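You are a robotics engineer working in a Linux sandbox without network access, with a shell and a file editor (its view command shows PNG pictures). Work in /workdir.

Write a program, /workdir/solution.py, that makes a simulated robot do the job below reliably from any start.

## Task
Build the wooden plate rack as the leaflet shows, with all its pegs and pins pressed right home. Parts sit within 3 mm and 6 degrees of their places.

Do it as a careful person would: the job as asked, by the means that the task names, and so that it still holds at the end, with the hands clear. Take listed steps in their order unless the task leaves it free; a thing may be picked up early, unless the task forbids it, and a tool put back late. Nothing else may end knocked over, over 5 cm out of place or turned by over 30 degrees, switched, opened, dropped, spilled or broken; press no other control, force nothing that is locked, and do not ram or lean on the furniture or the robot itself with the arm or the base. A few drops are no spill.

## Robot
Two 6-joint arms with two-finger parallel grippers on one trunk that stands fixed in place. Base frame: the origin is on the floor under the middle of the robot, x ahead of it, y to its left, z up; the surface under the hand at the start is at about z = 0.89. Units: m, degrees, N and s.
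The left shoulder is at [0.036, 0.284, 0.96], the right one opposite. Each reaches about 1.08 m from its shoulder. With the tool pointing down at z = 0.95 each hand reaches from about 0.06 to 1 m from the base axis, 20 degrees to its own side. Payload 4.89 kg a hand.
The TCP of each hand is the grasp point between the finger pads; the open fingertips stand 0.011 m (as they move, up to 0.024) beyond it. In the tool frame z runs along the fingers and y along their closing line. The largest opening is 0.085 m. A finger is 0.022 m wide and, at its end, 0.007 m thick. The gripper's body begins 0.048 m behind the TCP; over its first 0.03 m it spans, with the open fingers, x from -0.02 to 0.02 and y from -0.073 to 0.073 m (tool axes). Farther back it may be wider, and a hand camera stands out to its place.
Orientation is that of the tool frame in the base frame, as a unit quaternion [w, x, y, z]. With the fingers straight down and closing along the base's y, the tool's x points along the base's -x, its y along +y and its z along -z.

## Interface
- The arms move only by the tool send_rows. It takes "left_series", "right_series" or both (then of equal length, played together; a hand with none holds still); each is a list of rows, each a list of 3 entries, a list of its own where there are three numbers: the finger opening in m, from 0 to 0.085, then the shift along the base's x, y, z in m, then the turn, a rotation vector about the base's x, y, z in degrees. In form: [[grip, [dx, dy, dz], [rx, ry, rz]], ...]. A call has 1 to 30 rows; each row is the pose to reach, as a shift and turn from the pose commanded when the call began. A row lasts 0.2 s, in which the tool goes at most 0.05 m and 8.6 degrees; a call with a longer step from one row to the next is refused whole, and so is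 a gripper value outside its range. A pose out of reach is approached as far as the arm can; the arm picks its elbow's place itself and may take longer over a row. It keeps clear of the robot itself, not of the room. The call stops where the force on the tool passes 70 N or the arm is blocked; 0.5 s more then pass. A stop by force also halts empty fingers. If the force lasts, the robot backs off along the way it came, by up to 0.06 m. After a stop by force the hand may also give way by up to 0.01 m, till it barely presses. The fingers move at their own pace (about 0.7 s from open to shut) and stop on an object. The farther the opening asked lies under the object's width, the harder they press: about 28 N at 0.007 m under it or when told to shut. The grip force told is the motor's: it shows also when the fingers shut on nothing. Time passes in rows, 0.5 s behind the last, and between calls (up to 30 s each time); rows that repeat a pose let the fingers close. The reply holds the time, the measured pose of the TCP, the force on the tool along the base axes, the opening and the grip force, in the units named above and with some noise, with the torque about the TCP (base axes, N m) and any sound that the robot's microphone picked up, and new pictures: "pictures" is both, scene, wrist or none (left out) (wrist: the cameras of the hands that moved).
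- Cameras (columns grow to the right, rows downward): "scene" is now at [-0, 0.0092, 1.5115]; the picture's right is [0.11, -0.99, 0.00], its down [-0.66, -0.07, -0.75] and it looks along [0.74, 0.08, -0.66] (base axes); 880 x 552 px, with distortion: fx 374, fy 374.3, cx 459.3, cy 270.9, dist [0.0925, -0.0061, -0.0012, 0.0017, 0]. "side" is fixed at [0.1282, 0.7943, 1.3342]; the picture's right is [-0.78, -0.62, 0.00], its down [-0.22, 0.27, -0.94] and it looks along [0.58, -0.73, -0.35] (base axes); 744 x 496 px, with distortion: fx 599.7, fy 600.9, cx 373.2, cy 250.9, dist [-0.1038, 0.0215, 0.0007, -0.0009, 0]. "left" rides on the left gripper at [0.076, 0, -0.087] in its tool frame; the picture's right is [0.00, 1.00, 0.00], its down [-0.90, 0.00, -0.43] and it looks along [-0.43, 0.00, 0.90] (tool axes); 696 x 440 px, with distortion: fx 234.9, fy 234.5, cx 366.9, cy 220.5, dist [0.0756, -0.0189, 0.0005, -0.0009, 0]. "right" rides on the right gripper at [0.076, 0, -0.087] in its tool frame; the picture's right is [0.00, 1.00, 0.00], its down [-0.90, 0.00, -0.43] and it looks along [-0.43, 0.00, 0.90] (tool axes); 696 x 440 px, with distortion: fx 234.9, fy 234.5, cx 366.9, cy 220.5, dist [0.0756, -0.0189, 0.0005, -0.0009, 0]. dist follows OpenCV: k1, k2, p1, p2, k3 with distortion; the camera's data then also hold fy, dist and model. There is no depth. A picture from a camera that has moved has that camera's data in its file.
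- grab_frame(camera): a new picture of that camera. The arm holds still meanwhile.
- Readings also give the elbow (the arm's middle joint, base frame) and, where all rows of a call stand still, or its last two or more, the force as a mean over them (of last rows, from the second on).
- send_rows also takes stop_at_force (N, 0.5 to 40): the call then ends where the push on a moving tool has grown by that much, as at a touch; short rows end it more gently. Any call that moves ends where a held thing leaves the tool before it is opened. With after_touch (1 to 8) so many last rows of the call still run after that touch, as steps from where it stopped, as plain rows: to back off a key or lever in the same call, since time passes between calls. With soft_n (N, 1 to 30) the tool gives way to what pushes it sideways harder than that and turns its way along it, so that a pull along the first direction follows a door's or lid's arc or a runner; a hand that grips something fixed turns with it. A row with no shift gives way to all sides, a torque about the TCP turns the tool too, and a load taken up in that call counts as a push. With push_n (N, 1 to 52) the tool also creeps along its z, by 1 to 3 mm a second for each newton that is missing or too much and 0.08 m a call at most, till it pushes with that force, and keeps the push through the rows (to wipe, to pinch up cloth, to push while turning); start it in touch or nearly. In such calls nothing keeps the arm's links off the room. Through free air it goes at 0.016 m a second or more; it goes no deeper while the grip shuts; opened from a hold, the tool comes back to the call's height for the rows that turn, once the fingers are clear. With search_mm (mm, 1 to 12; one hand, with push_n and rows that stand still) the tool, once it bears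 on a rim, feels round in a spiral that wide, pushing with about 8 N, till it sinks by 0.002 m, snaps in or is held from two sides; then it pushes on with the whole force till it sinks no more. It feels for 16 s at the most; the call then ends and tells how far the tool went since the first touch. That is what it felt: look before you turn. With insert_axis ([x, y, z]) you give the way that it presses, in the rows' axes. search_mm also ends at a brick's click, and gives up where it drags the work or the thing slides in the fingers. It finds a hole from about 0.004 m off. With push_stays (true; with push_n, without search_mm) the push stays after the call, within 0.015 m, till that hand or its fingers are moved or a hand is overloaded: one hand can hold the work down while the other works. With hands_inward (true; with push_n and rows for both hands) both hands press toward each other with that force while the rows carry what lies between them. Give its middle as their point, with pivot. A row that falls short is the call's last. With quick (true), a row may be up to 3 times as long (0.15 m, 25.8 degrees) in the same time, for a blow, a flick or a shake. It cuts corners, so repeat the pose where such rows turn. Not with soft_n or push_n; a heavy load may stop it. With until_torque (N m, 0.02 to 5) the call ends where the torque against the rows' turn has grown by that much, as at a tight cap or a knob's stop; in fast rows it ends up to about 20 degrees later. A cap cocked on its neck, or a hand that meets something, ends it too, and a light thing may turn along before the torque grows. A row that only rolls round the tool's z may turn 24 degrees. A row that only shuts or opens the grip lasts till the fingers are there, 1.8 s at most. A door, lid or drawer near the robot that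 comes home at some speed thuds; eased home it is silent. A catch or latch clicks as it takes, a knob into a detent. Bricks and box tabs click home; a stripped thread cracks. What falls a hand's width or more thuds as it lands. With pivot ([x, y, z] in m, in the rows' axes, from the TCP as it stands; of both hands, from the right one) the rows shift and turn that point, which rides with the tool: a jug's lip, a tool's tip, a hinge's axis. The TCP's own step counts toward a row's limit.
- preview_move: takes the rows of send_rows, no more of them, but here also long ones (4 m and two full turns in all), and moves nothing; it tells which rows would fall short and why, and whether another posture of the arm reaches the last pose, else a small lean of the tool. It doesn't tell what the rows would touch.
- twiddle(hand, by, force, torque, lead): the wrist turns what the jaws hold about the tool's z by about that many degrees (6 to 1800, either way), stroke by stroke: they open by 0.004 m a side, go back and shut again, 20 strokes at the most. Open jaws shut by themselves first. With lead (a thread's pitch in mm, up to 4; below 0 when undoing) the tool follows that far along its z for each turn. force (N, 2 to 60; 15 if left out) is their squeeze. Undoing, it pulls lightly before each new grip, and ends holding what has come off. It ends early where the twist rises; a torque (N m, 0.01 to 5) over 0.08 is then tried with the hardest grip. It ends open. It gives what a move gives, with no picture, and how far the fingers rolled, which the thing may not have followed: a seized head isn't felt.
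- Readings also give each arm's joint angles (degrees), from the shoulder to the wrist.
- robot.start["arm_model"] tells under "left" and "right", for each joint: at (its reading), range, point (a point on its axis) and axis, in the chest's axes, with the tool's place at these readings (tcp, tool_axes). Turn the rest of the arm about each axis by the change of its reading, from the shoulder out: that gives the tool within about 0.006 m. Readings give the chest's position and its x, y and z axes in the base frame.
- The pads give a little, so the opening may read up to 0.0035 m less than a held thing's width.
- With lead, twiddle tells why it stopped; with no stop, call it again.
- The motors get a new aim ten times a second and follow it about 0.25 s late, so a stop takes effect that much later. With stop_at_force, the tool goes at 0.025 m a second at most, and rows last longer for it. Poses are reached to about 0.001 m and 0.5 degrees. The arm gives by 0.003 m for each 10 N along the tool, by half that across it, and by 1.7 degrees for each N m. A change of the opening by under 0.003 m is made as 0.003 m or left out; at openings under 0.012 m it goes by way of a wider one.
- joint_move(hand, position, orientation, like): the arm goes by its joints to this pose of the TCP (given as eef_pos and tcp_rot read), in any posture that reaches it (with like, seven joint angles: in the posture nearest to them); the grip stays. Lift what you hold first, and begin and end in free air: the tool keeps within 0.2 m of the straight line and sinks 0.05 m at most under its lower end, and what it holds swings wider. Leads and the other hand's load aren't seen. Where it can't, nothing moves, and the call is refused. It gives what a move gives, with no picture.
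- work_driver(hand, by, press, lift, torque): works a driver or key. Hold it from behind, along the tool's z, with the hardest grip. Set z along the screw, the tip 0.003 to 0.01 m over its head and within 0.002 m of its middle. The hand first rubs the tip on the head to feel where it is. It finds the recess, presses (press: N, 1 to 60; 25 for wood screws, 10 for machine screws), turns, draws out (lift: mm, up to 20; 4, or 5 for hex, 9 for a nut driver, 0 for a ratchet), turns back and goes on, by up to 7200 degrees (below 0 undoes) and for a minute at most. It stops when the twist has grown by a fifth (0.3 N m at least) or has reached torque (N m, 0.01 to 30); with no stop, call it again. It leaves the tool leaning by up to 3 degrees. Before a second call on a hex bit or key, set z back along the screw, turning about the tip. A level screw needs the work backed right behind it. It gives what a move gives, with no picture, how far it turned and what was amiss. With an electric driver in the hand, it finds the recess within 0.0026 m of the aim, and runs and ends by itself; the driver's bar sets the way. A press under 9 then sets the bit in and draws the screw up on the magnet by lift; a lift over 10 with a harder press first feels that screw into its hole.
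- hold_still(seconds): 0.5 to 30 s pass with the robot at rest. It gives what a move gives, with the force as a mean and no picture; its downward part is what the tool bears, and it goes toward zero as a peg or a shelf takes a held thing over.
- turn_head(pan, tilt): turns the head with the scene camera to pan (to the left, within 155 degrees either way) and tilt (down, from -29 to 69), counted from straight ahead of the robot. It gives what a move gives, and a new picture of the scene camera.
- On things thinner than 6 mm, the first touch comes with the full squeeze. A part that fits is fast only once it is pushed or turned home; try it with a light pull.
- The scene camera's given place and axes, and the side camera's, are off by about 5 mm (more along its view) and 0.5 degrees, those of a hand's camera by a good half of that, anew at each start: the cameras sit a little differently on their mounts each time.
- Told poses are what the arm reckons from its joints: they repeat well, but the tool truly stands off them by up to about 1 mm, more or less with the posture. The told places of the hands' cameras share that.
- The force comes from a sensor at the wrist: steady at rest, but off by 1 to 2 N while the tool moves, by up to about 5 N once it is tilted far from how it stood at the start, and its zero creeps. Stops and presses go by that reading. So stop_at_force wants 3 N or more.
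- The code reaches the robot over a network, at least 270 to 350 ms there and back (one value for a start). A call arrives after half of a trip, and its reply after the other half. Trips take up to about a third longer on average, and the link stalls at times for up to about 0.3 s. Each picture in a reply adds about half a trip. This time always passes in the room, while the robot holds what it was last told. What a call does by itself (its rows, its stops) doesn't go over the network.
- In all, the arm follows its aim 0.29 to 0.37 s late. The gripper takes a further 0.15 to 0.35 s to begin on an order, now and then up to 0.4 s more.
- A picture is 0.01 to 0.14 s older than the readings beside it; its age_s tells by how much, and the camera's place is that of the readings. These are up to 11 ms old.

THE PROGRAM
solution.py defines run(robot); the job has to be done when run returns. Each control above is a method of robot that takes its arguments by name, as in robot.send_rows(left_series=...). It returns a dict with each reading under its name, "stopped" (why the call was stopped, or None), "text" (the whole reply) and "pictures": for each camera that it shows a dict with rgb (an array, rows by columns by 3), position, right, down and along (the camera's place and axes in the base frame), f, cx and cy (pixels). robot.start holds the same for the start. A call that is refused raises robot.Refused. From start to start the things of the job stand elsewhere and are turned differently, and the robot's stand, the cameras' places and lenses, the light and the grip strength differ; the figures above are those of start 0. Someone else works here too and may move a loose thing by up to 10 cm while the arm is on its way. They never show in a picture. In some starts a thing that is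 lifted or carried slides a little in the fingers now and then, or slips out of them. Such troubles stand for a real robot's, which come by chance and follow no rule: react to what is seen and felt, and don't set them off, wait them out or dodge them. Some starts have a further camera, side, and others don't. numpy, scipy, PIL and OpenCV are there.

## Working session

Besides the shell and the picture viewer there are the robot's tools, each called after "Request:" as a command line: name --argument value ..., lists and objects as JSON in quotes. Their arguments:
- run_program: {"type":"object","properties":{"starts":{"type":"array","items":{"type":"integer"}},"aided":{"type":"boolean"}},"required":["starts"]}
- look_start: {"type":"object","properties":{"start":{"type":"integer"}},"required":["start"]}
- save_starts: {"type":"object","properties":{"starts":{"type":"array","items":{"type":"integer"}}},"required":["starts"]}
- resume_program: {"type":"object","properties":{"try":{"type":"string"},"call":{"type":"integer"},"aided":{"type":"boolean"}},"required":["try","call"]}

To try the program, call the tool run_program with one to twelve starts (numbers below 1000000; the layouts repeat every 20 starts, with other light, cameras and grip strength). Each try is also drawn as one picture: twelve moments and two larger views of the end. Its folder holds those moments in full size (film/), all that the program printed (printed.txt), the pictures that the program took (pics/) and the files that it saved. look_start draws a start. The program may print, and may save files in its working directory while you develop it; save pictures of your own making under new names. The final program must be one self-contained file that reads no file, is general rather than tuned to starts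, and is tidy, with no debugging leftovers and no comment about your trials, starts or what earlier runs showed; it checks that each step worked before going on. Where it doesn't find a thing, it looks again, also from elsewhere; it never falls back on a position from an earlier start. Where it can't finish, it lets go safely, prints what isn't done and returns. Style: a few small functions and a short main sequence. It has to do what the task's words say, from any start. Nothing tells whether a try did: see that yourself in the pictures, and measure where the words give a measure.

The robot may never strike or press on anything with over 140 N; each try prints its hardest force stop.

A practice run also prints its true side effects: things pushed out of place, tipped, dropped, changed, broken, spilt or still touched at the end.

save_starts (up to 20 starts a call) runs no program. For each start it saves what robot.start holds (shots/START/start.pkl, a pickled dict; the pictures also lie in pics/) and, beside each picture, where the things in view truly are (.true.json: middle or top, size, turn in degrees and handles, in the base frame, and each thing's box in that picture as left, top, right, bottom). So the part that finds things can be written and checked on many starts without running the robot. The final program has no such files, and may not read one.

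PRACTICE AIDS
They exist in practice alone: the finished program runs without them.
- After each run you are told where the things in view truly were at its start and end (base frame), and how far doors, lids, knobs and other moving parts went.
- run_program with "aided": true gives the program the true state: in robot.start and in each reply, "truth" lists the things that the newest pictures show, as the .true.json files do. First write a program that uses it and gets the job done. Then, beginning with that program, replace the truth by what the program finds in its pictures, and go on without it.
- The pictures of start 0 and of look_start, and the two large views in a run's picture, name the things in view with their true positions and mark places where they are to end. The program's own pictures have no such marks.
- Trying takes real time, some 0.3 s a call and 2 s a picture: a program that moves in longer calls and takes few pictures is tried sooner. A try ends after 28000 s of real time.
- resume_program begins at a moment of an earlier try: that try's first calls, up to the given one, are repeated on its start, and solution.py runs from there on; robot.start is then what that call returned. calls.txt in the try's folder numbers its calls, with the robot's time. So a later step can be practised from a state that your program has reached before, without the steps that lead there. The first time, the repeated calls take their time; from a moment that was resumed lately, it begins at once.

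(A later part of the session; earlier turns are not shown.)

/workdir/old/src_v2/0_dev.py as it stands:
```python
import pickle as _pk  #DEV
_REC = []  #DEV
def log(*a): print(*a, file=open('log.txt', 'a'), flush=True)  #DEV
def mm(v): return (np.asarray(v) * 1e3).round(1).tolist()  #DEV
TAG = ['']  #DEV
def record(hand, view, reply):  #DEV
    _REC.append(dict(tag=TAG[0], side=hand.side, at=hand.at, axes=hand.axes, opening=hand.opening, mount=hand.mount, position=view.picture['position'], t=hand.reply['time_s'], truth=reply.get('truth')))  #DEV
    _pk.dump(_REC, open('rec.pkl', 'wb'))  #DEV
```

```bash
cd /workdir && cat build.sh && wc -l src/*.py && cat src/0_dev.py && cat src/a_vision.py
```

```text
#!/bin/bash
cd /workdir; cat src/0_dev.py src/a_vision.py src/b_hand.py src/c_job.py > solution.py; python3 -c "import solution"
    8 src/0_dev.py
  275 src/a_vision.py
  108 src/b_hand.py
  250 src/c_job.py
   60 src/x_exp.py
  701 total
import pickle as _pk  #DEV
_REC = []  #DEV
TAG = ['']  #DEV
def log(*a): print(*a, file=open('log.txt', 'a'), flush=True)  #DEV
def mm(v): return (np.asarray(v) * 1e3).round(1).tolist()  #DEV
def record(hand, view, reply):  #DEV
    _REC.append(dict(tag=TAG[0], side=hand.side, at=hand.at, axes=hand.axes, opening=hand.opening, mount=hand.mount, position=view.picture['position'], t=hand.time, truth=reply.get('truth')))  #DEV
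    _pk.dump(_REC, open('rec.pkl', 'wb'))  #DEV
"""Builds the wooden plate rack in the leaflet's order: long pegs, short pegs, hoops, pot, pins.

Things are found by fitting their known outlines to the edges in the pictures. Each part is gripped
at its top, its lower end is gauged by touch and sight, and it is pushed into its hole and checked.
Lengths are in m, angles in radians; a pose is (x, y, turn) in the base frame.
"""
from collections import namedtuple

import cv2
import numpy as np
from scipy.ndimage import maximum_filter
from scipy.optimize import least_squares
from scipy.spatial.transform import Rotation

UP = np.array([0.0, 0.0, 1.0])
TABLE = 0.890
TRAY_FLOOR, BLOCK_TOP, BOARD_TOP = TABLE + 0.004, TABLE + 0.018, TABLE + 0.025
DEPTH = 0.016                                  # of every hole in the board
CLEAR = BOARD_TOP - DEPTH + 0.115 + 0.018      # just above the tallest part
CAMERA_PLACE = np.array([0.076, 0.0, -0.087])  # of a hand's camera, in tool axes
PARK = {"left": (0.40, 0.50, 1.2), "right": (0.38, -0.42, 1.2)}


class Trouble(Exception):
    """A step did not work out."""


# ---------------------------------------------------------------- outlines
# A shape has one row for each bit of edge: place, direction, radius.
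# A radius above zero marks the axis of a round rod, whose two outlines depend on the viewer.

def spin(angle):
    c, s = np.cos(angle), np.sin(angle)
    return np.array([[c, -s, 0], [s, c, 0], [0, 0, 1]])


def unit(v):
    return v / np.maximum(np.linalg.norm(v, axis=-1, keepdims=True), 1e-9)


def placed(pose, points):
    """Points of a thing that stands at the pose, in the base frame."""
    return np.asarray(points, float) @ spin(pose[2]).T + [pose[0], pose[1], 0]


def apart(a, b):
    """How far two poses differ, counting a turn by what it does 0.15 m out."""
    return np.linalg.norm(a[:2] - b[:2]) + 0.15 * abs(a[2] - b[2])


def bar(a, b, radius=0.0, spacing=0.004):
    a, b = np.array(a, float), np.array(b, float)
    n = max(2, round(np.linalg.norm(b - a) / spacing))
    along = (np.arange(n)[:, None] + 0.5) / n
    return np.c_[a + along * (b - a), np.tile(unit(b - a), (n, 1)), np.full(n, radius)]


def ring(x, y, z, radius, n=16):
    c, s = np.cos(np.arange(n) * 2 * np.pi / n), np.sin(np.arange(n) * 2 * np.pi / n)
    return np.c_[x + radius * c, y + radius * s, np.full(n, z), -s, c, np.zeros((n, 2))]


def rectangle(length, width, z, spacing=0.012):
    corners = [(a * length / 2, b * width / 2, z) for a, b in ((1, 1), (-1, 1), (-1, -1), (1, -1))]
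    return np.vstack([bar(corners[i - 1], corners[i], 0, spacing) for i in range(4)])


def shifted(shape, x, y, z=0.0):
    return shape + [x, y, z, 0, 0, 0, 0]


def peg_shape(length, cap=0.0):
    parts = [bar((0, 0, 0.024), (0, 0, length - cap - 0.003), 0.006), ring(0, 0, length, 0.0055, 8)]
    if cap:
        parts.append(bar((0, 0, length - cap + 0.004), (0, 0, length - 0.005), 0.009, 0.003))
    return np.vstack(parts)


def hoop_shape():
    legs = [bar((0, y, 0.026), (0, y, 0.092), 0.004) for y in (-0.045, 0.045)]
    return np.vstack(legs + [bar((0, -0.026, 0.111), (0, 0.026, 0.111), 0.004)])


def pot_shape():
    return np.vstack([bar((0, 0, 0.021), (0, 0, 0.09), 0.028), ring(0, 0, 0.095, 0.0265, 40)])


# ---------------------------------------------------------------- the kit
# width: across the fingers; bite: how far below its top it is gripped; radius: of its lower end;
# leg: how far that end is off its middle; press: the force that drives it home, 0 for a loose fit.
Kind = namedtuple("Kind", "name shape height width bite radius leg press")
LONG_PEG = Kind("long peg", peg_shape(0.115), 0.115, 0.012, 0.012, 0.006, 0, 32)
SHORT_PEG = Kind("short peg", peg_shape(0.07), 0.07, 0.012, 0.012, 0.006, 0, 32)
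HOOP = Kind("hoop", hoop_shape(), 0.1145, 0.008, 0.010, 0.004, 0.045, 0)
POT = Kind("spoon pot", pot_shape(), 0.095, 0.055, 0.012, 0.028, 0, 0)
PIN = Kind("green-tipped pin", peg_shape(0.104, 0.022), 0.104, 0.018, 0.016, 0.006, 0, 32)

# side: the tray that holds the part, and so the hand for it; spot: on that tray; seat: on the board.
Part = namedtuple("Part", "kind side spot seat")
GRID = [(x, y) for x in (-0.0385, 0.0385) for y in (0.066, 0, -0.066)]
ROWS = [(u, v) for u in (-0.125, -0.087, -0.049, -0.011, 0.027) for v in (-0.045, 0.045)]
RECESS = (0.129, 0.034)
HOOP_SPOT = {"left": (0.114, 0), "right": (0.114, 0.0047)}
TRAY = {"left": (0.036, 0, 0.219, 0.204), "right": (0.036, -0.03, 0.219, 0.264)}  # middle and size


def leaflet(hoop_rows=(0.064, -0.162)):
    """All parts in the order of the leaflet; the left hoop goes into the first of the hoop rows."""
    return ([Part(LONG_PEG, "left", spot, seat) for spot, seat in zip(GRID, ROWS)]
            + [Part(SHORT_PEG, "right", spot, seat) for spot, seat in zip(GRID, ROWS[6:])]
            + [Part(HOOP, side, spot, (u, 0)) for (side, spot), u in zip(HOOP_SPOT.items(), hoop_rows)]
            + [Part(POT, "right", (0.1015, -0.13), RECESS)]
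            + [Part(PIN, "right", spot, (u, -0.052)) for spot, u in zip(GRID[4:], (0.103, 0.153))])


def holes(parts):
    """Place and radius of the holes in the board that take these parts."""
    return [(p.seat[0], p.seat[1] + v, p.kind.radius + 0.0005 * (p.kind is POT))
            for p in parts for v in {-p.kind.leg, p.kind.leg}]


def board_shape(empty, fitted=()):
    """The board with the holes of the parts still to come, and with those that stand in it."""
    return np.vstack([rectangle(0.36, 0.16, BOARD_TOP)]
                     + [ring(u, v, BOARD_TOP, r, 16 if r < 0.01 else 30) for u, v, r in holes(empty)]
                     + [shifted(p.kind.shape[::2], *p.seat, BOARD_TOP - DEPTH) for p in fitted])


def tray_shape(side, parts):
    """A tray with its two blocks and with those of the parts that stand in them."""
    x, y, length, width = TRAY[side]
    standing = {p.spot: p.kind for p in parts if p.side == side and p.kind is not POT}
    return np.vstack([shifted(rectangle(length, width, TABLE + 0.012, 0.03), x, y),
                      shifted(rectangle(0.125, 0.19, BLOCK_TOP), 0.0012, 0),
                      shifted(rectangle(0.028, 0.1205, BOARD_TOP, 0.008), *HOOP_SPOT[side])]
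                     + [shifted(kind.shape[::2], *spot, TRAY_FLOOR) for spot, kind in standing.items()]
                     + [ring(*spot, BLOCK_TOP, 0.0063) for spot in GRID if spot not in standing])


def foot_shape(kind, z):
    """The lower end of a held part as its hand's camera sees it, looking along x.

    The crosswise bits past the end count against a fit where the sides run on.
    """
    x, r = -kind.leg, kind.radius
    arc = ring(x, 0, z + 0.001, r, 80)
    beyond = [bar((x, y - 0.0003, z - d), (x, y + 0.0003, z - d)) for y in (-r, r) for d in (0.008, 0.011, 0.014)]
    return np.vstack([bar((x, 0, z + 0.002), (x, 0, z + 0.025), r, 0.002), arc[arc[:, 0] < x - 0.3 * r], *beyond])


# ---------------------------------------------------------------- seeing

class View:
    """One picture, with the geometry of its camera and maps of its edges."""

    def __init__(self, picture, mount=np.zeros(6), hidden=()):
        self.picture, self.hidden, self.maps = picture, hidden, {}
        self.remount(mount)

    def remount(self, mount):
        """Corrects the told camera by a shift and a turn in its own axes."""
        axes = np.array([self.picture[k] for k in ("right", "down", "along")], float)
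        self.eye = self.picture["position"] + mount[:3] @ axes
        self.axes = Rotation.from_rotvec(mount[3:6]).as_matrix() @ axes

    def pixels(self, points):
        p = self.picture
        k1, k2, p1, p2, k3 = (float(k) for k in p["dist"])
        q = (points - self.eye.astype(points.dtype)) @ self.axes.T.astype(points.dtype)
        depth = np.maximum(q[..., 2], 0.01)
        x, y = q[..., 0] / depth, q[..., 1] / depth
        r2 = np.minimum(x * x + y * y, 4.0)
        radial = 1 + r2 * (k1 + r2 * (k2 + r2 * k3))
        u = x * radial + 2 * p1 * x * y + p2 * (r2 + 2 * x * x)
        v = y * radial + 2 * p2 * x * y + p1 * (r2 + 2 * y * y)
        return u * float(p["f"]) + float(p["cx"]), v * float(p["fy"]) + float(p["cy"])

    def sharp_edges(self):
        """Edge strength times the cosine and sine of twice the edge's angle, at double resolution."""
        rgb = cv2.resize(self.picture["rgb"].astype(np.float32), None, fx=2, fy=2, interpolation=cv2.INTER_CUBIC)
        level = cv2.blur(rgb.mean(axis=2), (25, 25)) + 25
        mix = np.float32([[0.33, 0.33, 0.33], [1.0, 0, -1.0], [-0.5, 1.0, -0.5]])
        colour = cv2.GaussianBlur(rgb @ mix.T, (0, 0), 1.2)
        gx, gy = (cv2.Sobel(colour, cv2.CV_32F, *d, scale=0.25) / level[..., None] for d in ((1, 0), (0, 1)))
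        xx, yy, xy = (gx * gx).sum(2), (gy * gy).sum(2), (gx * gy).sum(2)
        size = np.sqrt(xx + yy) + 1e-6
        gain = 1 / size / (size + 0.15)
        for corners in self.hidden:
            cv2.fillConvexPoly(gain, cv2.convexHull(np.int32(2 * np.column_stack(self.pixels(corners)))), 0)
        return np.dstack([(yy - xx) * gain, -2 * xy * gain])

    def edges(self, blur):
        if blur not in self.maps:
            self.maps[blur] = cv2.GaussianBlur(self.edges(0), (0, 0), 2 * blur) if blur else self.sharp_edges()
        return self.maps[blur]

    def outline(self, shape, pose):
        """The shape's edges as seen from here: points and directions in the base frame."""
        points, ways, radii = placed(pose, shape[:, :3]), shape[:, 3:6] @ spin(pose[2]).T, shape[:, 6:]
        side, rods = unit(np.cross(ways, points - self.eye)) * radii, radii[:, 0] > 0
        return np.vstack([points + side, (points - side)[rods]]), np.vstack([ways, ways[rods]])

    def support(self, points, ways, blur):
        """From -1 to 1: how well the picture shows an edge running this way at each point."""
        points, ways = points.astype(np.float32), ways.astype(np.float32)
        u, v = self.pixels(points)
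        du, dv = np.subtract(self.pixels(points + 0.001 * ways), (u, v))
        found = cv2.remap(self.edges(blur), 2 * u + 0.5, 2 * v + 0.5, cv2.INTER_LINEAR)
        return (found[..., 0] * (du * du - dv * dv) + found[..., 1] * 2 * du * dv) / (du * du + dv * dv + 1e-9)


def peaks(views, shape, pose, reach, turn, step, count=1):
    """The best (pose, score) pairs on a grid round the pose, and the grid's step in turn."""
    xs, ys = (np.arange(-np.ceil(r / step), np.ceil(r / step) + 1) * step for r in np.broadcast_to(reach, 2))
    notch = step / np.linalg.norm(shape[:, :2], axis=1).mean() if turn else 1
    turns = np.arange(-np.ceil(turn / notch), np.ceil(turn / notch) + 1) * notch
    shifts = np.stack(np.meshgrid(xs, ys, [0], indexing="ij"), -1).reshape(-1, 1, 3)
    table = np.zeros((len(turns), len(shifts)))
    for view in views:
        distance = np.linalg.norm(view.eye - placed(pose, shape[:, :3].mean(0)))
        blur = round(step * view.picture["f"] / distance) / 2
        for i, angle in enumerate(turns):
            points, ways = view.outline(shape, pose + [0, 0, angle])
            for j in range(0, len(shifts), 2000):
                table[i, j:j + 2000] += view.support(points + shifts[j:j + 2000], ways, blur).mean(1)
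    table = table.reshape(len(turns), len(xs), len(ys)) / len(views)
    tops = np.argwhere(table == maximum_filter(table, 5))
    tops = tops[np.argsort(-table[tuple(tops.T)])[:count]]
    return [(pose + [xs[j], ys[k], turns[i]], table[i, j, k]) for i, j, k in tops], notch * (turn > 0)


def refine(views, shape, pose, reach, turn, step, finest=0.0001):
    """The pose near this one where the shape fits the pictures best, from coarse to fine, and its score."""
    while True:
        ((pose, score),), turn = peaks(views, shape, np.array(pose, float), reach, turn, step)
        if step <= finest:
            return pose, score
        reach, step = step, step / 2


def search(views, shape, pose, reach, turn, step=0.006, count=8):
    """Like refine, over a wide area: follows up several candidates and the pose itself."""
    found, notch = peaks(views, shape[::2], np.array(pose, float), reach, turn, step, count)
    fits = [refine(views, shape, p, step, notch, step / 2, 0.0005) for p, _ in found + [(pose, 0)]]
    return max(fits, key=lambda fit: fit[1])


def hole_sightings(view, board):
    """Rows of a hole's place on the board and the pixel where the picture shows its middle."""
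    board, _ = refine([view], board_shape(leaflet()), board, 0.016, 0.06, 0.004, 0.001)
    found = []
    for u, v, radius in holes(leaflet()):
        pose, score = refine([view], ring(0, 0, BOARD_TOP, radius, 24), placed(board, [u, v, 0]), 0.006, 0, 0.002)
        if score > 0.35 and radius < 0.01:
            found.append([u, v, BOARD_TOP, *view.pixels(pose + BOARD_TOP * UP)])
    return np.reshape(found, (-1, 5))


def fit_mount(views, board):
    """How a hand's camera truly sits on its mount, the board's pose, and the error left in pixels."""
    def errors(x):
        for view in views:
            view.remount(x[:6])
        gaps = [np.column_stack(v.pixels(placed(x[6:], s[:, :3]))) - s[:, 3:] for v, s in zip(views, seen)]
        return np.r_[np.vstack(gaps).ravel(), x[:3] * 50, x[3:6] * 30]

    x = np.r_[np.zeros(6), board]
    for _ in range(2):
        seen = [hole_sightings(view, x[6:]) for view in views]
        if min(len(s) for s in seen) < 6:
            return x[:6], x[6:], np.inf
        x = least_squares(errors, x, loss="soft_l1", f_scale=0.3, x_scale=0.001).x
        left = errors(x)[:-6]
    log('calib', [len(s) for s in seen], mm(x[:3]), np.degrees(x[3:6]).round(2), mm(x[6:8]), np.degrees(x[8]).round(2), np.percentile(abs(left), [50, 90]).round(2))  #DEV
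    return x[:6], x[6:], np.percentile(abs(left), 90)
```

```bash
cd /workdir && cat src/b_hand.py && cat src/c_job.py
```

```text
# ---------------------------------------------------------------- moving

def pointing_down(yaw, tilt=(0, 0, 0)):
    """Tool axes with the fingers down and the camera on the near side at yaw 0, then tilted in the base frame."""
    return (Rotation.from_rotvec(tilt) * Rotation.from_euler("ZY", [yaw, np.pi])).as_matrix()


def facing(yaw, near=0.0):
    """Of a yaw and its opposite, the one closer to near."""
    return yaw + np.pi * round((near - yaw) / np.pi)


def fingertip(opening):
    """How far the fingertips stand beyond the TCP."""
    return 0.0232 - 0.0122 * (opening / 0.085) ** 2.4


def gripper_hulls(opening):
    """Convex pieces that cover the gripper, in tool axes."""
    pad, tip = opening / 2 - 0.0005, fingertip(opening) + 0.002
    finger = [(0.012, pad, tip), (0.012, pad + 0.009, tip), (0.012, pad, tip - 0.04), (0.014, pad + 0.016, tip - 0.03)]
    links = [(0.018, pad + 0.002, tip - 0.045), (0.014, pad + 0.03, tip - 0.045), (0.021, 0.006, -0.075), (0.021, 0.075, -0.075)]
    palm = [(x, y, z) for y in (-0.035, 0.035) for x, z in ((-0.02, -0.06), (0.021, -0.06), (0.038, -0.078), (0, -0.08))]
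    sides = [[(a * x, b * y, z) for x, y, z in piece for a in (-1, 1)] for piece in (finger, links) for b in (-1, 1)]
    return np.array(sides + [palm])


class Hand:
    def __init__(self, robot, side):
        self.robot, self.side, self.grip = robot, side, 0.085
        self.mount, self.slack = np.zeros(6), np.zeros(3)
        self.shoulder = np.add(robot.start["arm_model"][side]["point"][0], robot.start["chest position"])
        self.note(robot.start)

    def note(self, reply):
        self.stopped, self.opening = reply["stopped"], reply[self.side + "_gripper_width"]
        self.at, self.force = reply[self.side + "_eef_pos"] + self.slack, reply[self.side + "_ft_force"]
        self.axes = Rotation.from_quat(np.roll(reply[self.side + "_tcp_rot"], -1)).as_matrix()
        self.yaw = np.arctan2(-self.axes[0, 1], self.axes[1, 1])
        self.time = reply['time_s']  #DEV
        if (self.stopped and 'as was asked' not in self.stopped and 'it sank' not in self.stopped) or 'heard' in reply['text']: log('   note', self.side, (self.stopped or '')[:160] * ('as was asked' not in (self.stopped or '')), [l for l in reply['text'].split('\n') if l.startswith(('heard', 'the '))], mm(self.at), self.opening, reply['time_s'])  #DEV

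    def look(self):
        """A view from the hand's camera. The camera is rigid on the gripper, so its place also fixes the tool's."""
        reply = self.robot.grab_frame(camera=self.side)
        picture = reply["pictures"][self.side]
        at = picture["position"] - self.axes @ CAMERA_PLACE
        self.at, self.slack = at, self.slack + at - self.at
        view = View(picture, self.mount, gripper_hulls(self.opening) @ self.axes.T + at)
        record(self, view, reply)  #DEV
        return view

    def holds(self, kind):
        return abs(self.opening - kind.width) < 0.004

    def room(self, place):
        """How much farther out than this place the hand could go, pointing down."""
        rise = place[2] + 0.242 - self.shoulder[2]
        return np.hypot(np.sqrt(0.817 ** 2 - rise ** 2) + 0.1, 0.138) - np.linalg.norm((place - self.shoulder)[:2])

    def within_reach(self, place):
        place = np.array(place, float)
        return place + min(0, self.room(place) - 0.012) * unit((place - self.shoulder) * [1, 1, 0])

    def send(self, rows, **options):
        """Plays rows of (shift, turn) from the present pose, in as many calls as they need."""
        for i in range(0, len(rows), 30):
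            shift, turn = rows[i - 1] if i else (0, np.eye(3))
            series = [[self.grip, (s - shift).tolist(), Rotation.from_matrix(t @ turn.T).as_rotvec(degrees=True).tolist()]
                      for s, t in rows[i:i + 30]]
            self.note(self.robot.send_rows(**{self.side + "_series": series}, **options))
            if self.stopped:
                return

    def move(self, *places, yaw=None, tilt=(0, 0, 0), grip=None, step=0.04, rest=1, **options):
        """Goes through the places in straight lines; with a yaw, it turns on the longest level leg."""
        self.grip = self.grip if grip is None else grip
        path = np.array([self.at, *(places or [self.at])], float) - self.at
        legs = np.diff(path, axis=0)
        level = np.argmax(np.linalg.norm(legs[:, :2], axis=1) + 0.001 * path[1:, 2])
        turn, lean = 0, np.zeros(3)
        if yaw is not None:
            turn = yaw - self.yaw
            lean = Rotation.from_matrix(spin(-turn) @ pointing_down(yaw, tilt) @ self.axes.T).as_rotvec()
        rows = []
        for i, leg in enumerate(legs):
            n = np.ceil(max(0.1, np.linalg.norm(leg) / step, (i == level) * (abs(turn) + np.linalg.norm(lean)) / 0.14))
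            for share in np.arange(1, n + 1) / n:
                done = np.clip(i + share - level, 0, 1)
                rows.append((path[i] + share * leg, spin(done * turn) @ Rotation.from_rotvec(done * lean).as_matrix()))
        self.send(rows + rows[-1:] * rest, **options)

    def travel(self, place, height=1.07, **options):
        """Up to the height, across, and down to the place or as near as it reaches."""
        height = max(height, place[2])
        corners = [[*self.at[:2], max(height, self.at[2])], [*place[:2], height], place]
        self.move(*map(self.within_reach, corners), **options)

    def feel(self, place, force, step=0.003):
        """Goes slowly toward the place; tells whether it met that force on the way."""
        self.move(place, step=step, stop_at_force=force)
        return bool(self.stopped)

    def unload(self):
        """Takes back the give of the arm after a push."""
        self.move(self.at + self.force[2] / 2100 * UP)


# ---------------------------------------------------------------- the job

class Lost(Trouble):
    """The part is not in the fingers, or not where it should be."""


class Job:
    def __init__(self, robot):
        self.robot = robot
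        self.hands = {side: Hand(robot, side) for side in PARK}
        self.todo, self.fitted, self.trays = leaflet(), [], {}

    def park(self, but=None):
        for hand in self.hands.values():
            if hand is not but and np.linalg.norm(hand.at - PARK[hand.side]) > 0.02:
                hand.travel(PARK[hand.side], 1.14, yaw=0)

    def survey(self):
        """Finds the board and the trays roughly with the head's camera."""
        self.park()
        for pan, tilt in ((0, 47), (-12, 55), (12, 40)):
            scene = [View(self.robot.turn_head(pan=pan, tilt=tilt)["pictures"]["scene"])]
            self.board, score = search(scene, board_shape(self.todo, self.fitted), (0.6, 0.03, 0), 0.3, np.pi, 0.008, 20)
            scores = [score]
            for side, y in (("left", 0.38), ("right", -0.3)):
                self.trays[side], score = search(scene, tray_shape(side, self.todo), (0.6, y, 0), 0.25, 0.6, 0.007)
                scores.append(score)
            log('survey', np.round(scores, 2))  #DEV
            if min(scores) > 0.2:
                return
        raise Trouble("the board or a tray is not to be seen")

    def calibrate(self, hand):
        """Finds how the hand's camera sits on its mount from four views of the board's holes."""
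        TAG[0] = 'calib'  #DEV
        self.park(but=hand)
        for _ in range(3):
            views = []
            for yaw, z in ((-1.3, 1.08), (0, 1.055), (1.3, 1.08), (0, 1.11)):
                hand.travel([*self.board[:2], z], 1.055, yaw=yaw)
                views.append(hand.look())
            self.board, _ = search(views[-1:], board_shape(self.todo), self.board, 0.11, np.pi)
            hand.mount, board, error = fit_mount(views, self.board)
            if error < 0.6:
                self.board = board
                return
            self.survey()
        raise Trouble("the board's holes are not to be seen")

    def track_board(self, view):
        """Finds the board anew; tells whether it is where it was thought to be."""
        before = self.board
        rough, score = search([view], board_shape(self.todo, self.fitted), before, 0.11, 0.5)
        self.board, fine = refine([view], board_shape(self.todo), rough, 0.002, 0.01, 0.0007)
        log('  board', mm(self.board[:2] - before[:2]), np.degrees(self.board[2] - before[2]).round(2), '%.2f %.2f' % (score, fine), 'MOVED' if apart(self.board, before) > 0.005 else '')  #DEV
        return apart(self.board, before) < 0.005

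    def shortfall(self, board):
        """By how much the worst seat would lie beyond its hand's easy reach with the board at this pose."""
        return max(0.012 - self.hands[p.side].room(placed(board, [*p.seat, CLEAR + p.kind.height - p.kind.bite]))
                   for p in self.todo)

    def tray_gap(self, board):
        rim, gaps = placed(board, rectangle(0.36, 0.16, 0)[:, :3]), []
        for side, tray in self.trays.items():
            on_tray = ((rim - [*tray[:2], 0]) @ spin(tray[2]))[:, :2]
            gaps.append((abs(on_tray - TRAY[side][:2]) - np.array(TRAY[side][2:]) / 2).max(axis=1).min())
        return min(gaps)

    def board_shift(self):
        """The shortest slide that brings all seats well within reach and keeps the board off the trays."""
        gap = min(0.03, self.tray_gap(self.board)) - 0.002
        shifts = [np.array([x, y, 0]) for x in np.arange(0, -0.25, -0.005) for y in np.arange(-0.15, 0.15, 0.005)]
        for shift in sorted(shifts, key=np.linalg.norm):
            if self.shortfall(self.board + shift) < -0.005 and all(
                    self.tray_gap(self.board + share * shift) > gap for share in (0.25, 0.5, 0.75, 1)):
                return shift
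        raise Trouble("there is no room for the board within reach")

    def draw_board(self):
        """Where a seat is out of reach, slides the board nearer by the wall beside its recess."""
        wall = [RECESS[0], 0.0702, BOARD_TOP - 0.011 + fingertip(0.025)]
        for _ in range(5):
            if self.shortfall(self.board) < 0.004:
                return
            TAG[0] = 'drag'  #DEV
            hand = max(self.hands.values(), key=lambda h: h.room(placed(self.board, wall)))
            self.park(but=hand)
            hand.travel(placed(self.board, wall) + 0.14 * UP, yaw=facing(self.board[2]), grip=0.032)
            if not self.track_board(hand.look()):
                continue
            shift = self.board_shift()
            hand.move(placed(self.board, wall) + 0.03 * UP, yaw=facing(self.board[2]), step=0.02)
            if not hand.feel(placed(self.board, wall), 6):
                hand.move(grip=0.0)
                log('drag', hand.side, mm(shift), 'w', hand.opening)  #DEV
                if hand.opening > 0.012:
                    hand.move(hand.at + shift, step=0.008)
                    self.board = self.board + shift
                hand.move(grip=0.032)
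            hand.travel([*self.board[:2], 1.1], yaw=0)
            self.track_board(hand.look())
        raise Trouble("the board stays out of reach")

    def find_standing(self, hand, part):
        """Looks from above the part's spot until its tray stays put; gives the place of its foot and the yaw to grip it."""
        kind, shape = part.kind, tray_shape(part.side, self.todo)
        for _ in range(4):
            before = self.trays[part.side]
            hand.travel(placed(before, [*part.spot, 1.08]), yaw=before[2] + np.pi / 2 * (kind is HOOP), grip=0.06)
            TAG[0] = 'pick ' + kind.name  #DEV
            view = [hand.look()]
            rough, _ = search(view, shape, before, 0.11, 0.5)
            tray, score = refine(view, shape, rough, 0.002, 0.01, 0.0007)
            self.trays[part.side] = tray
            pose = np.array([*placed(tray, [*part.spot, 0])[:2], tray[2]])
            standing = shifted(kind.shape, 0, 0, TRAY_FLOOR)
            found, seen = refine(view, standing, pose, 0.012 if kind is POT else 0.001, 0, 0.001)
            log(kind.name, 'tray', mm(tray[:2] - before[:2]), np.degrees(tray[2] - before[2]).round(1), '%.2f' % score, 'part', mm(found[:2] - pose[:2]), '%.2f' % seen, 'slack', mm(hand.slack))  #DEV
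            if apart(tray, before) < 0.01:
                return np.array([*(found if kind is POT else pose)[:2], TRAY_FLOOR]), tray[2] + np.pi / 2 * (kind is HOOP)
        raise Trouble("the tray is not to be found")

    def pick(self, hand, part):
        """Grips the part at its top and lifts it out; gives the place of its lower end in tool axes."""
        kind = part.kind
        foot, yaw = self.find_standing(hand, part)
        hand.move(foot + (kind.height + 0.03) * UP, yaw=yaw, grip=min(0.085, kind.width + 0.03))
        if not hand.feel(foot + (kind.height - kind.bite) * UP, 6, 0.005):
            hand.move(grip=0.0)
        if not hand.holds(kind):
            hand.move(grip=0.04)
            raise Lost(kind.name)
        tip = (foot - hand.at) @ hand.axes * [1, 0, 1]
        hand.move(hand.at + 0.025 * UP, step=0.007, rest=0)
        return tip

    def carry(self, hand, part, tip):
        """Brings the part over a bare place beside its seat and finds the board from there."""
        u, v = part.seat
        beside = (u + 0.018, v, CLEAR) if part.kind is HOOP else (u, v - 0.02 * np.sign(v), CLEAR)
        for _ in range(4):
            yaw = facing(self.board[2] + np.pi / 2 * (part.kind is HOOP))
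            hand.travel(placed(self.board, beside) + tip[2] * UP, yaw=yaw)
            if not hand.holds(part.kind):
                raise Lost(part.kind.name)
            TAG[0] = 'over ' + part.kind.name  #DEV
            if self.track_board(hand.look()):
                return placed(self.board, beside)
        raise Trouble("the board is not to be found")

    def gauge(self, hand, kind, tip, place):
        """Touches the board with the part's lower end and looks at it; gives its place in tool axes, or None."""
        touch = np.array([*place[:2], BOARD_TOP]) - hand.axes @ tip
        if hand.feel(touch + 0.01 * UP, 5, 0.005):
            hand.move(hand.at + 0.004 * UP)
        touched = hand.feel(touch - 0.015 * UP, 4, 0.002)
        log('  touch', touched, mm(hand.at[2] - touch[2]), hand.force)  #DEV
        if not touched or hand.at[2] > touch[2] + 0.03:
            return None
        tip = tip + (BOARD_TOP - (hand.at + hand.axes @ tip)[2]) * UP @ hand.axes
        hand.move(hand.at + 0.01 * UP)
        TAG[0] = 'gauge ' + kind.name  #DEV
        view = hand.look()
        end = hand.at + hand.axes @ tip
        pose, score = refine([view], foot_shape(kind, end[2]), (*end[:2], hand.yaw), 0.005, 0, 0.0005)
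        board, fine = refine([view], board_shape(self.todo), self.board, 0.002, 0.01, 0.0007)  #DEV
        tip = ([*pose[:2], end[2]] - hand.at) @ hand.axes
        log('  tip', mm(tip), '%.2f' % score, 'low board', mm((placed(board, [*self.todo[0].seat, 0]) - placed(self.board, [*self.todo[0].seat, 0])) @ hand.axes)[:2], '%.2f' % fine, 'slack', mm(hand.slack))  #DEV
        return tip

    def insert(self, hand, part, tip):
        """Pushes the held part into its hole and lets go; tells whether it went in."""
        yaw = facing(self.board[2] + np.pi / 2 * (part.kind is HOOP), hand.yaw)
        lean = -np.arctan2(tip[0], tip[2]) * (abs(tip[0]) > 0.003)
        tilt = lean * pointing_down(yaw)[:, 1]
        mouth = placed(self.board, [*part.seat, BOARD_TOP])
        hand.move(mouth - pointing_down(yaw, tilt) @ tip + 0.008 * UP, yaw=yaw, tilt=tilt, step=0.006)
        mouth = mouth - hand.axes @ tip
        hand.move(mouth + 0.004 * UP)
        hand.feel(mouth - (DEPTH + 0.004) * UP, 9)
        log('  in', mm(mouth[2] - hand.at[2]), 'xy', mm(hand.at[:2] - mouth[:2]), hand.force)  #DEV
        if hand.at[2] > mouth[2] - 0.004:
            hand.move(rest=2, push_n=12, search_mm=2)
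            log('  SEARCH', mm(mouth[2] - hand.at[2]), 'xy', mm(hand.at[:2] - mouth[:2]), hand.force)  #DEV
        if hand.at[2] < mouth[2] - 0.004:
            hand.feel([*hand.at[:2], mouth[2] - DEPTH - 0.009], 15)
        depth = mouth[2] - hand.at[2]
        log('  pushed', mm(depth), hand.force)  #DEV
        hand.unload()
        if not 0.01 < depth < DEPTH + 0.005:
            return False
        hand.move(grip=min(0.085, part.kind.width + 0.016))
        return True

    def press(self, hand, part):
        """Presses on the part's top with the fingertips, and makes sure by its height that it is home."""
        kind, tips = part.kind, 0.048 * (part.kind is POT)
        home = placed(self.board, [*part.seat, BOARD_TOP - DEPTH + kind.height + fingertip(tips)])
        hand.move([*hand.at[:2], home[2] + 0.022])
        hand.move(home + 0.02 * UP, grip=tips, rest=4)
        if not hand.feel(home - 0.008 * UP, 4, 0.004):
            raise Lost(kind.name)
        touch = hand.at[2] - home[2]  #DEV
        for force in (kind.press, kind.press + 15):
            if force:
                hand.move(rest=8, push_n=force)
            proud = hand.at[2] - home[2]
            log('  press', mm(touch), mm(proud), hand.force)  #DEV
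            if proud < 0.002:
                hand.move(home + 0.03 * UP, step=0.01)
                return
        raise Trouble(f"a {kind.name} stands {proud * 1000:.0f} mm proud")

    def fit(self, part):
        hand = self.hands[part.side]
        self.park(but=hand)
        tip = self.pick(hand, part)
        for _ in range(5):
            place = self.carry(hand, part, tip)
            gauged = self.gauge(hand, part.kind, tip, place)
            if gauged is not None:
                tip = gauged
                if self.insert(hand, part, tip):
                    return self.press(hand, part)
            log('  RETRY')  #DEV
        raise Trouble(f"a {part.kind.name} does not go into its hole")


def run(robot):
    job = Job(robot)
    try:
        job.survey()
        for side in ("right", "left"):
            job.calibrate(job.hands[side])
        right = job.hands["right"]
        job.todo = leaflet(sorted((-0.162, 0.064), key=lambda u: right.room(placed(job.board, [u, 0, 1.1]))))
        while job.todo:
            job.draw_board()
            job.fit(job.todo[0])
            job.fitted.append(job.todo.pop(0))
        print("DONE")
    except Trouble as trouble:
        print("TROUBLE", repr(trouble))
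        robot.hold_still(seconds=3)  #DEV
        robot.grab_frame(camera='scene')  #DEV
        for hand in job.hands.values(): hand.look()  #DEV
    job.park()
```

```bash
cd /workdir && ./build.sh && ls runs && cat dev.py | head -60 && cat slips.py && cat rv.py
```

```text
002_start0
003_start0
004_start0
005_start1
006_start0
006_start2
006_start3
006_start4
007_start10
007_start5
007_start6
007_start7
007_start8
007_start9
008_start11
008_start12
008_start13
008_start14
008_start15
008_start16
008_start17
008_start18
008_start19
009_start8
import json,pickle,numpy as np,cv2
def load(path):
    c=json.load(open(path+'.json')); c={k:(np.array(v) if isinstance(v,list) else v) for k,v in c.items()}
    c['rgb']=cv2.imread(path+'.png')[:,:,::-1].copy(); return c
def K(c): return np.array([[c['f'],0,c['cx']],[0,c.get('fy',c['f']),c['cy']],[0,0,1]])
def R(c): return np.array([c['right'],c['down'],c['along']])
def rays(c,uv):
    p=cv2.undistortPoints(np.array(uv,float).reshape(-1,1,2),K(c),np.array(c['dist'],float)).reshape(-1,2)
    d=np.c_[p,np.ones(len(p))]@R(c); return d/np.linalg.norm(d,axis=1)[:,None]
def proj(c,P):
    P=np.array(P,float).reshape(-1,3); q=(P-c['position'])@R(c).T
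    return cv2.projectPoints(q,np.zeros(3),np.zeros(3),K(c),np.array(c['dist'],float))[0].reshape(-1,2)
def onz(c,uv,z):
    d=rays(c,uv); return c['position']+d*((z-c['position'][2])/d[:,2])[:,None]
def tri(obs):
    A=np.zeros((3,3));b=np.zeros(3)
    for c,uv in obs:
        d=rays(c,[uv])[0];M=np.eye(3)-np.outer(d,d);A+=M;b+=M@c['position']
    return np.linalg.solve(A,b)
def ortho(c,x0,x1,y0,y1,z,res=0.0005):
    xs=np.arange(x1,x0,-res);ys=np.arange(y1,y0,-res)
    X,Y=np.meshgrid(xs,ys,indexing='ij')
    uv=proj(c,np.c_[X.ravel(),Y.ravel(),np.full(X.size,z)]).reshape(*X.shape,2).astype(np.float32)
    return cv2.remap(c['rgb'],uv[...,0],uv[...,1],cv2.INTER_CUBIC)
def save(p,rgb): cv2.imwrite(p,np.ascontiguousarray(rgb[:,:,::-1]) if rgb.ndim==3 else rgb)
import sys,pickle,numpy as np
H={'long peg':.115,'short peg':.07,'hoop':.115,'spoon pot':.095,'green-tipped pin':.104}
for run in sys.argv[1:]:
    R=pickle.load(open(f'runs/{run}/rec.pkl','rb'))
    out=[];b0=None
    for r in R:
        if not r.get('truth'): continue
        for t in r['truth']:
            if 'board' in t['name']:
                b=np.r_[t['centre'][:2],np.radians(t['yaw'])*.1]
                if b0 is not None and np.linalg.norm(b-b0)>0.003: out.append('BOARD(%s %s)'%(r['tag'],((b-b0)*1e3).round()))
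                b0=b
        k=r['tag'].split(' ',1)
        if k[0] in('held','over','near'):
            c=[t for t in r['truth'] if k[1] in t['name']]
            if not c: out.append('none');continue
            t=min(c,key=lambda t:np.linalg.norm(np.array(t['centre'])-r['at']))
            d=(np.array(t['centre'])-r['at'])@r['axes']; d[2]-=H[k[1]]/2
            out.append(('|' if k[0]=='held' else '')+'%.0f,%.0f,%.0f/%d'%(*(d*1e3),t['tilt']))
    print(run,' '.join(out).replace('-0','0'))
import pickle,glob,numpy as np,cv2
from dev import load,save
import solution as S
def recs(run):
    R=pickle.load(open(f'runs/{run}/rec.pkl','rb'))
    fs=sorted((f for f in glob.glob(f'runs/{run}/pics/*.png') if ('left' in f or 'right' in f) and '/000_' not in f), key=lambda f:int(f.split('/')[-1].split('_')[0]))
    out=[];j=0
    for r in R:
        while True:
            import json
            c=json.load(open(fs[j][:-4]+'.json'))
            j+=1
            if np.allclose(c['position'],r['position'],atol=2e-4): break
        r['file']=fs[j-1]; out.append(r)
    return out
def view(r,mount=None):
    return S.View(load(r['file'][:-4]), r['mount'] if mount is None else mount,[h@r['axes'].T+r['at'] for h in S.gripper_hulls(r['opening'])])
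def draw(v,items,scale=2,rot=True,crop=None):
    im=cv2.resize(v.picture['rgb'],None,fx=scale,fy=scale,interpolation=cv2.INTER_CUBIC)
    for shape,pose,col in items:
        p,w=v.outline(shape,np.array(pose,float)); u,vv=v.pixels(p)
        for a,b in zip(u,vv): cv2.circle(im,(int((a+.5)*scale),int((b+.5)*scale)),1,col,-1)
    if rot: im=np.ascontiguousarray(im[::-1,::-1])
    if crop: im=im[crop[0]:crop[1],crop[2]:crop[3]]
    return im
```

Request:
run_program --starts '[4,8,15,17]'

```text
start 4: the program ran to its end; ended at 980 s after 406 calls; force stops 0; side effects: pr pin0 is still touched; picture: runs/010_start4/film.png
truly, at the start (base frame, m): plate rack board middle [0.54, 0.097, 0.902], turned -14.0 degrees; steel hoop middle [0.683, 0.373, 0.952], turned -5.0 degrees; steel hoop middle [0.71, -0.245, 0.951], turned 0.0 degrees; steel spoon pot middle [0.698, -0.38, 0.941], turned -90.0 degrees; long peg middle [0.537, 0.451, 0.951], turned -95.0 degrees; long peg middle [0.531, 0.385, 0.951], turned -95.0 degrees; long peg middle [0.526, 0.319, 0.951], turned -95.0 degrees; long peg middle [0.613, 0.444, 0.951], turned -95.0 degrees; long peg middle [0.608, 0.379, 0.951], turned -95.0 degrees; long peg middle [0.603, 0.313, 0.951], turned -95.0 degrees; short peg middle [0.558, -0.184, 0.929], turned -90.0 degrees; short peg middle [0.558, -0.25, 0.929], turned -90.0 degrees; short peg middle [0.558, -0.316, 0.929], turned -90.0 degrees; short peg middle [0.635, -0.184, 0.929], turned -90.0 degrees; green-tipped pin middle [0.635, -0.25, 0.946], turned -90.0 degrees; green-tipped pin middle [0.635, -0.316, 0.946], turned -90.0 degrees
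truly, at the end (base frame, m): plate rack board middle [0.54, 0.097, 0.902], turned -14.0 degrees; steel hoop middle [0.602, 0.083, 0.957], turned -14.0 degrees; steel hoop middle [0.383, 0.135, 0.957], turned -14.0 degrees; steel spoon pot middle [0.672, 0.1, 0.946], turned -103.0 degrees; long peg middle [0.408, 0.083, 0.956], turned -104.0 degrees; long peg middle [0.429, 0.17, 0.956], turned -104.0 degrees; long peg middle [0.445, 0.074, 0.956], turned -104.0 degrees; long peg middle [0.466, 0.161, 0.956], turned -104.0 degrees; long peg middle [0.482, 0.065, 0.956], turned -104.0 degrees; long peg middle [0.503, 0.153, 0.956], turned -104.0 degrees; short peg middle [0.519, 0.056, 0.934], turned -104.0 degrees; short peg middle [0.54, 0.144, 0.934], turned -104.0 degrees; short peg middle [0.556, 0.047, 0.934], turned -103.0 degrees; short peg middle [0.577, 0.135, 0.934], turned -103.0 degrees; green-tipped pin middle [0.378, -0.421, 1.18], turned -79.0 degrees; green-tipped pin middle [0.635, -0.316, 0.946], turned -90.0 degrees
TROUBLE Trouble('a green-tipped pin does not go into its hole')

start 8: the program ran to its end; ended at 1006 s after 422 calls; force stops 0; side effects: pr pin0 is still touched; picture: runs/010_start8/film.png
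truly, at the start (base frame, m): plate rack board middle [0.575, 0.013, 0.902], turned 52.0 degrees; steel hoop middle [0.672, 0.361, 0.952], turned 1.0 degrees; steel hoop middle [0.71, -0.295, 0.951], turned 0.0 degrees; steel spoon pot middle [0.698, -0.43, 0.941], turned -90.0 degrees; long peg middle [0.519, 0.424, 0.951], turned -89.0 degrees; long peg middle [0.52, 0.358, 0.951], turned -89.0 degrees; long peg middle [0.521, 0.292, 0.951], turned -89.0 degrees; long peg middle [0.596, 0.425, 0.951], turned -89.0 degrees; long peg middle [0.597, 0.359, 0.951], turned -89.0 degrees; long peg middle [0.598, 0.293, 0.951], turned -89.0 degrees; short peg middle [0.558, -0.234, 0.929], turned -90.0 degrees; short peg middle [0.558, -0.3, 0.929], turned -90.0 degrees; short peg middle [0.558, -0.366, 0.929], turned -90.0 degrees; short peg middle [0.635, -0.234, 0.929], turned -90.0 degrees; green-tipped pin middle [0.635, -0.3, 0.946], turned -90.0 degrees; green-tipped pin middle [0.635, -0.366, 0.946], turned -90.0 degrees
truly, at the end (base frame, m): plate rack board middle [0.549, 0.012, 0.902], turned 56.0 degrees; steel hoop middle [0.584, 0.065, 0.957], turned -123.0 degrees; steel hoop middle [0.459, -0.123, 0.957], turned -123.0 degrees; steel spoon pot middle [0.591, 0.138, 0.946], turned -33.0 degrees; long peg middle [0.517, -0.117, 0.956], turned -34.0 degrees; long peg middle [0.442, -0.067, 0.956], turned -34.0 degrees; long peg middle [0.538, -0.086, 0.956], turned -34.0 degrees; long peg middle [0.463, -0.036, 0.956], turned -34.0 degrees; long peg middle [0.559, -0.054, 0.956], turned -34.0 degrees; long peg middle [0.484, -0.004, 0.956], turned -34.0 degrees; short peg middle [0.58, -0.022, 0.934], turned -34.0 degrees; short peg middle [0.505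, 0.028, 0.934], turned -34.0 degrees; short peg middle [0.601, 0.009, 0.934], turned -34.0 degrees; short peg middle [0.526, 0.059, 0.934], turned -33.0 degrees; green-tipped pin middle [0.643, 0.06, 1.13], turned -21.0 degrees; green-tipped pin middle [0.635, -0.366, 0.946], turned -90.0 degrees
TROUBLE Trouble('a green-tipped pin does not go into its hole')

start 15: the program ran to its end; ended at 889 s after 386 calls; force stops 0; side effects: none; picture: runs/010_start15/film.png
truly, at the start (base frame, m): plate rack board middle [0.604, 0.124, 0.902], turned -92.0 degrees; steel hoop middle [0.705, 0.441, 0.952], turned 1.0 degrees; steel hoop middle [0.71, -0.195, 0.951], turned 0.0 degrees; steel spoon pot middle [0.698, -0.33, 0.941], turned -90.0 degrees; long peg middle [0.552, 0.506, 0.951], turned -89.0 degrees; long peg middle [0.553, 0.44, 0.951], turned -89.0 degrees; long peg middle [0.553, 0.374, 0.951], turned -89.0 degrees; long peg middle [0.629, 0.506, 0.951], turned -89.0 degrees; long peg middle [0.63, 0.44, 0.951], turned -89.0 degrees; long peg middle [0.63, 0.374, 0.951], turned -89.0 degrees; short peg middle [0.558, -0.134, 0.929], turned -90.0 degrees; short peg middle [0.558, -0.2, 0.929], turned -90.0 degrees; short peg middle [0.558, -0.266, 0.929], turned -90.0 degrees; short peg middle [0.635, -0.134, 0.929], turned -90.0 degrees; green-tipped pin middle [0.635, -0.2, 0.946], turned -90.0 degrees; green-tipped pin middle [0.635, -0.266, 0.946], turned -90.0 degrees
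truly, at the end (base frame, m): plate rack board middle [0.604, 0.124, 0.902], turned -92.0 degrees; steel hoop middle [0.609, 0.286, 0.957], turned -92.0 degrees; steel hoop middle [0.602, 0.06, 0.957], turned -92.0 degrees; steel spoon pot middle [0.634, -0.005, 0.946], turned -1.0 degrees; long peg middle [0.563, 0.25, 0.956], turned -2.0 degrees; long peg middle [0.653, 0.248, 0.956], turned -1.0 degrees; long peg middle [0.561, 0.212, 0.956], turned -2.0 degrees; long peg middle [0.651, 0.21, 0.956], turned -2.0 degrees; long peg middle [0.56, 0.174, 0.956], turned -2.0 degrees; long peg middle [0.65, 0.172, 0.956], turned -1.0 degrees; short peg middle [0.559, 0.136, 0.934], turned -2.0 degrees; short peg middle [0.649, 0.134, 0.934], turned -1.0 degrees; short peg middle [0.558, 0.098, 0.934], turned -1.0 degrees; short peg middle [0.648, 0.096, 0.934], turned -2.0 degrees; green-tipped pin middle [0.549, 0.023, 0.951], turned -2.0 degrees; green-tipped pin middle [0.547, -0.027, 0.951], turned -1.0 degrees
DONE

start 17: the program ran to its end; ended at 667 s after 308 calls; force stops 0; side effects: pr hoop0 is still touched; picture: runs/010_start17/film.png
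truly, at the start (base frame, m): plate rack board middle [0.519, 0.173, 0.902], turned 1.0 degrees; steel hoop middle [0.649, 0.455, 0.952], turned 2.0 degrees; steel hoop middle [0.66, -0.195, 0.951], turned 0.0 degrees; steel spoon pot middle [0.648, -0.33, 0.941], turned -90.0 degrees; long peg middle [0.495, 0.516, 0.951], turned -88.0 degrees; long peg middle [0.497, 0.45, 0.951], turned -88.0 degrees; long peg middle [0.499, 0.384, 0.951], turned -88.0 degrees; long peg middle [0.572, 0.518, 0.951], turned -88.0 degrees; long peg middle [0.574, 0.452, 0.951], turned -88.0 degrees; long peg middle [0.576, 0.386, 0.951], turned -88.0 degrees; short peg middle [0.508, -0.134, 0.929], turned -90.0 degrees; short peg middle [0.508, -0.2, 0.929], turned -90.0 degrees; short peg middle [0.508, -0.266, 0.929], turned -90.0 degrees; short peg middle [0.585, -0.134, 0.929], turned -90.0 degrees; green-tipped pin middle [0.585, -0.2, 0.946], turned -90.0 degrees; green-tipped pin middle [0.585, -0.266, 0.946], turned -90.0 degrees
truly, at the end (base frame, m): plate rack board middle [0.486, 0.134, 0.902], turned 1.0 degrees; steel hoop middle [0.399, 0.5, 1.172], turned -90.0 degrees; steel hoop middle [0.66, -0.195, 0.951], turned 0.0 degrees; steel spoon pot middle [0.648, -0.33, 0.941], turned -90.0 degrees; long peg middle [0.362, 0.086, 0.956], turned -89.0 degrees; long peg middle [0.36, 0.176, 0.956], turned -89.0 degrees; long peg middle [0.4, 0.087, 0.956], turned -107.0 degrees; long peg middle [0.398, 0.177, 0.956], turned -69.0 degrees; long peg middle [0.438, 0.088, 0.956], turned -89.0 degrees; long peg middle [0.436, 0.178, 0.956], turned -89.0 degrees; short peg middle [0.475, 0.089, 0.934], turned -89.0 degrees; short peg middle [0.474, 0.179, 0.934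], turned -89.0 degrees; short peg middle [0.513, 0.089, 0.934], turned -89.0 degrees; short peg middle [0.512, 0.179, 0.934], turned -89.0 degrees; green-tipped pin middle [0.585, -0.2, 0.946], turned -90.0 degrees; green-tipped pin middle [0.585, -0.266, 0.946], turned -90.0 degrees
TROUBLE Lost('hoop')
```

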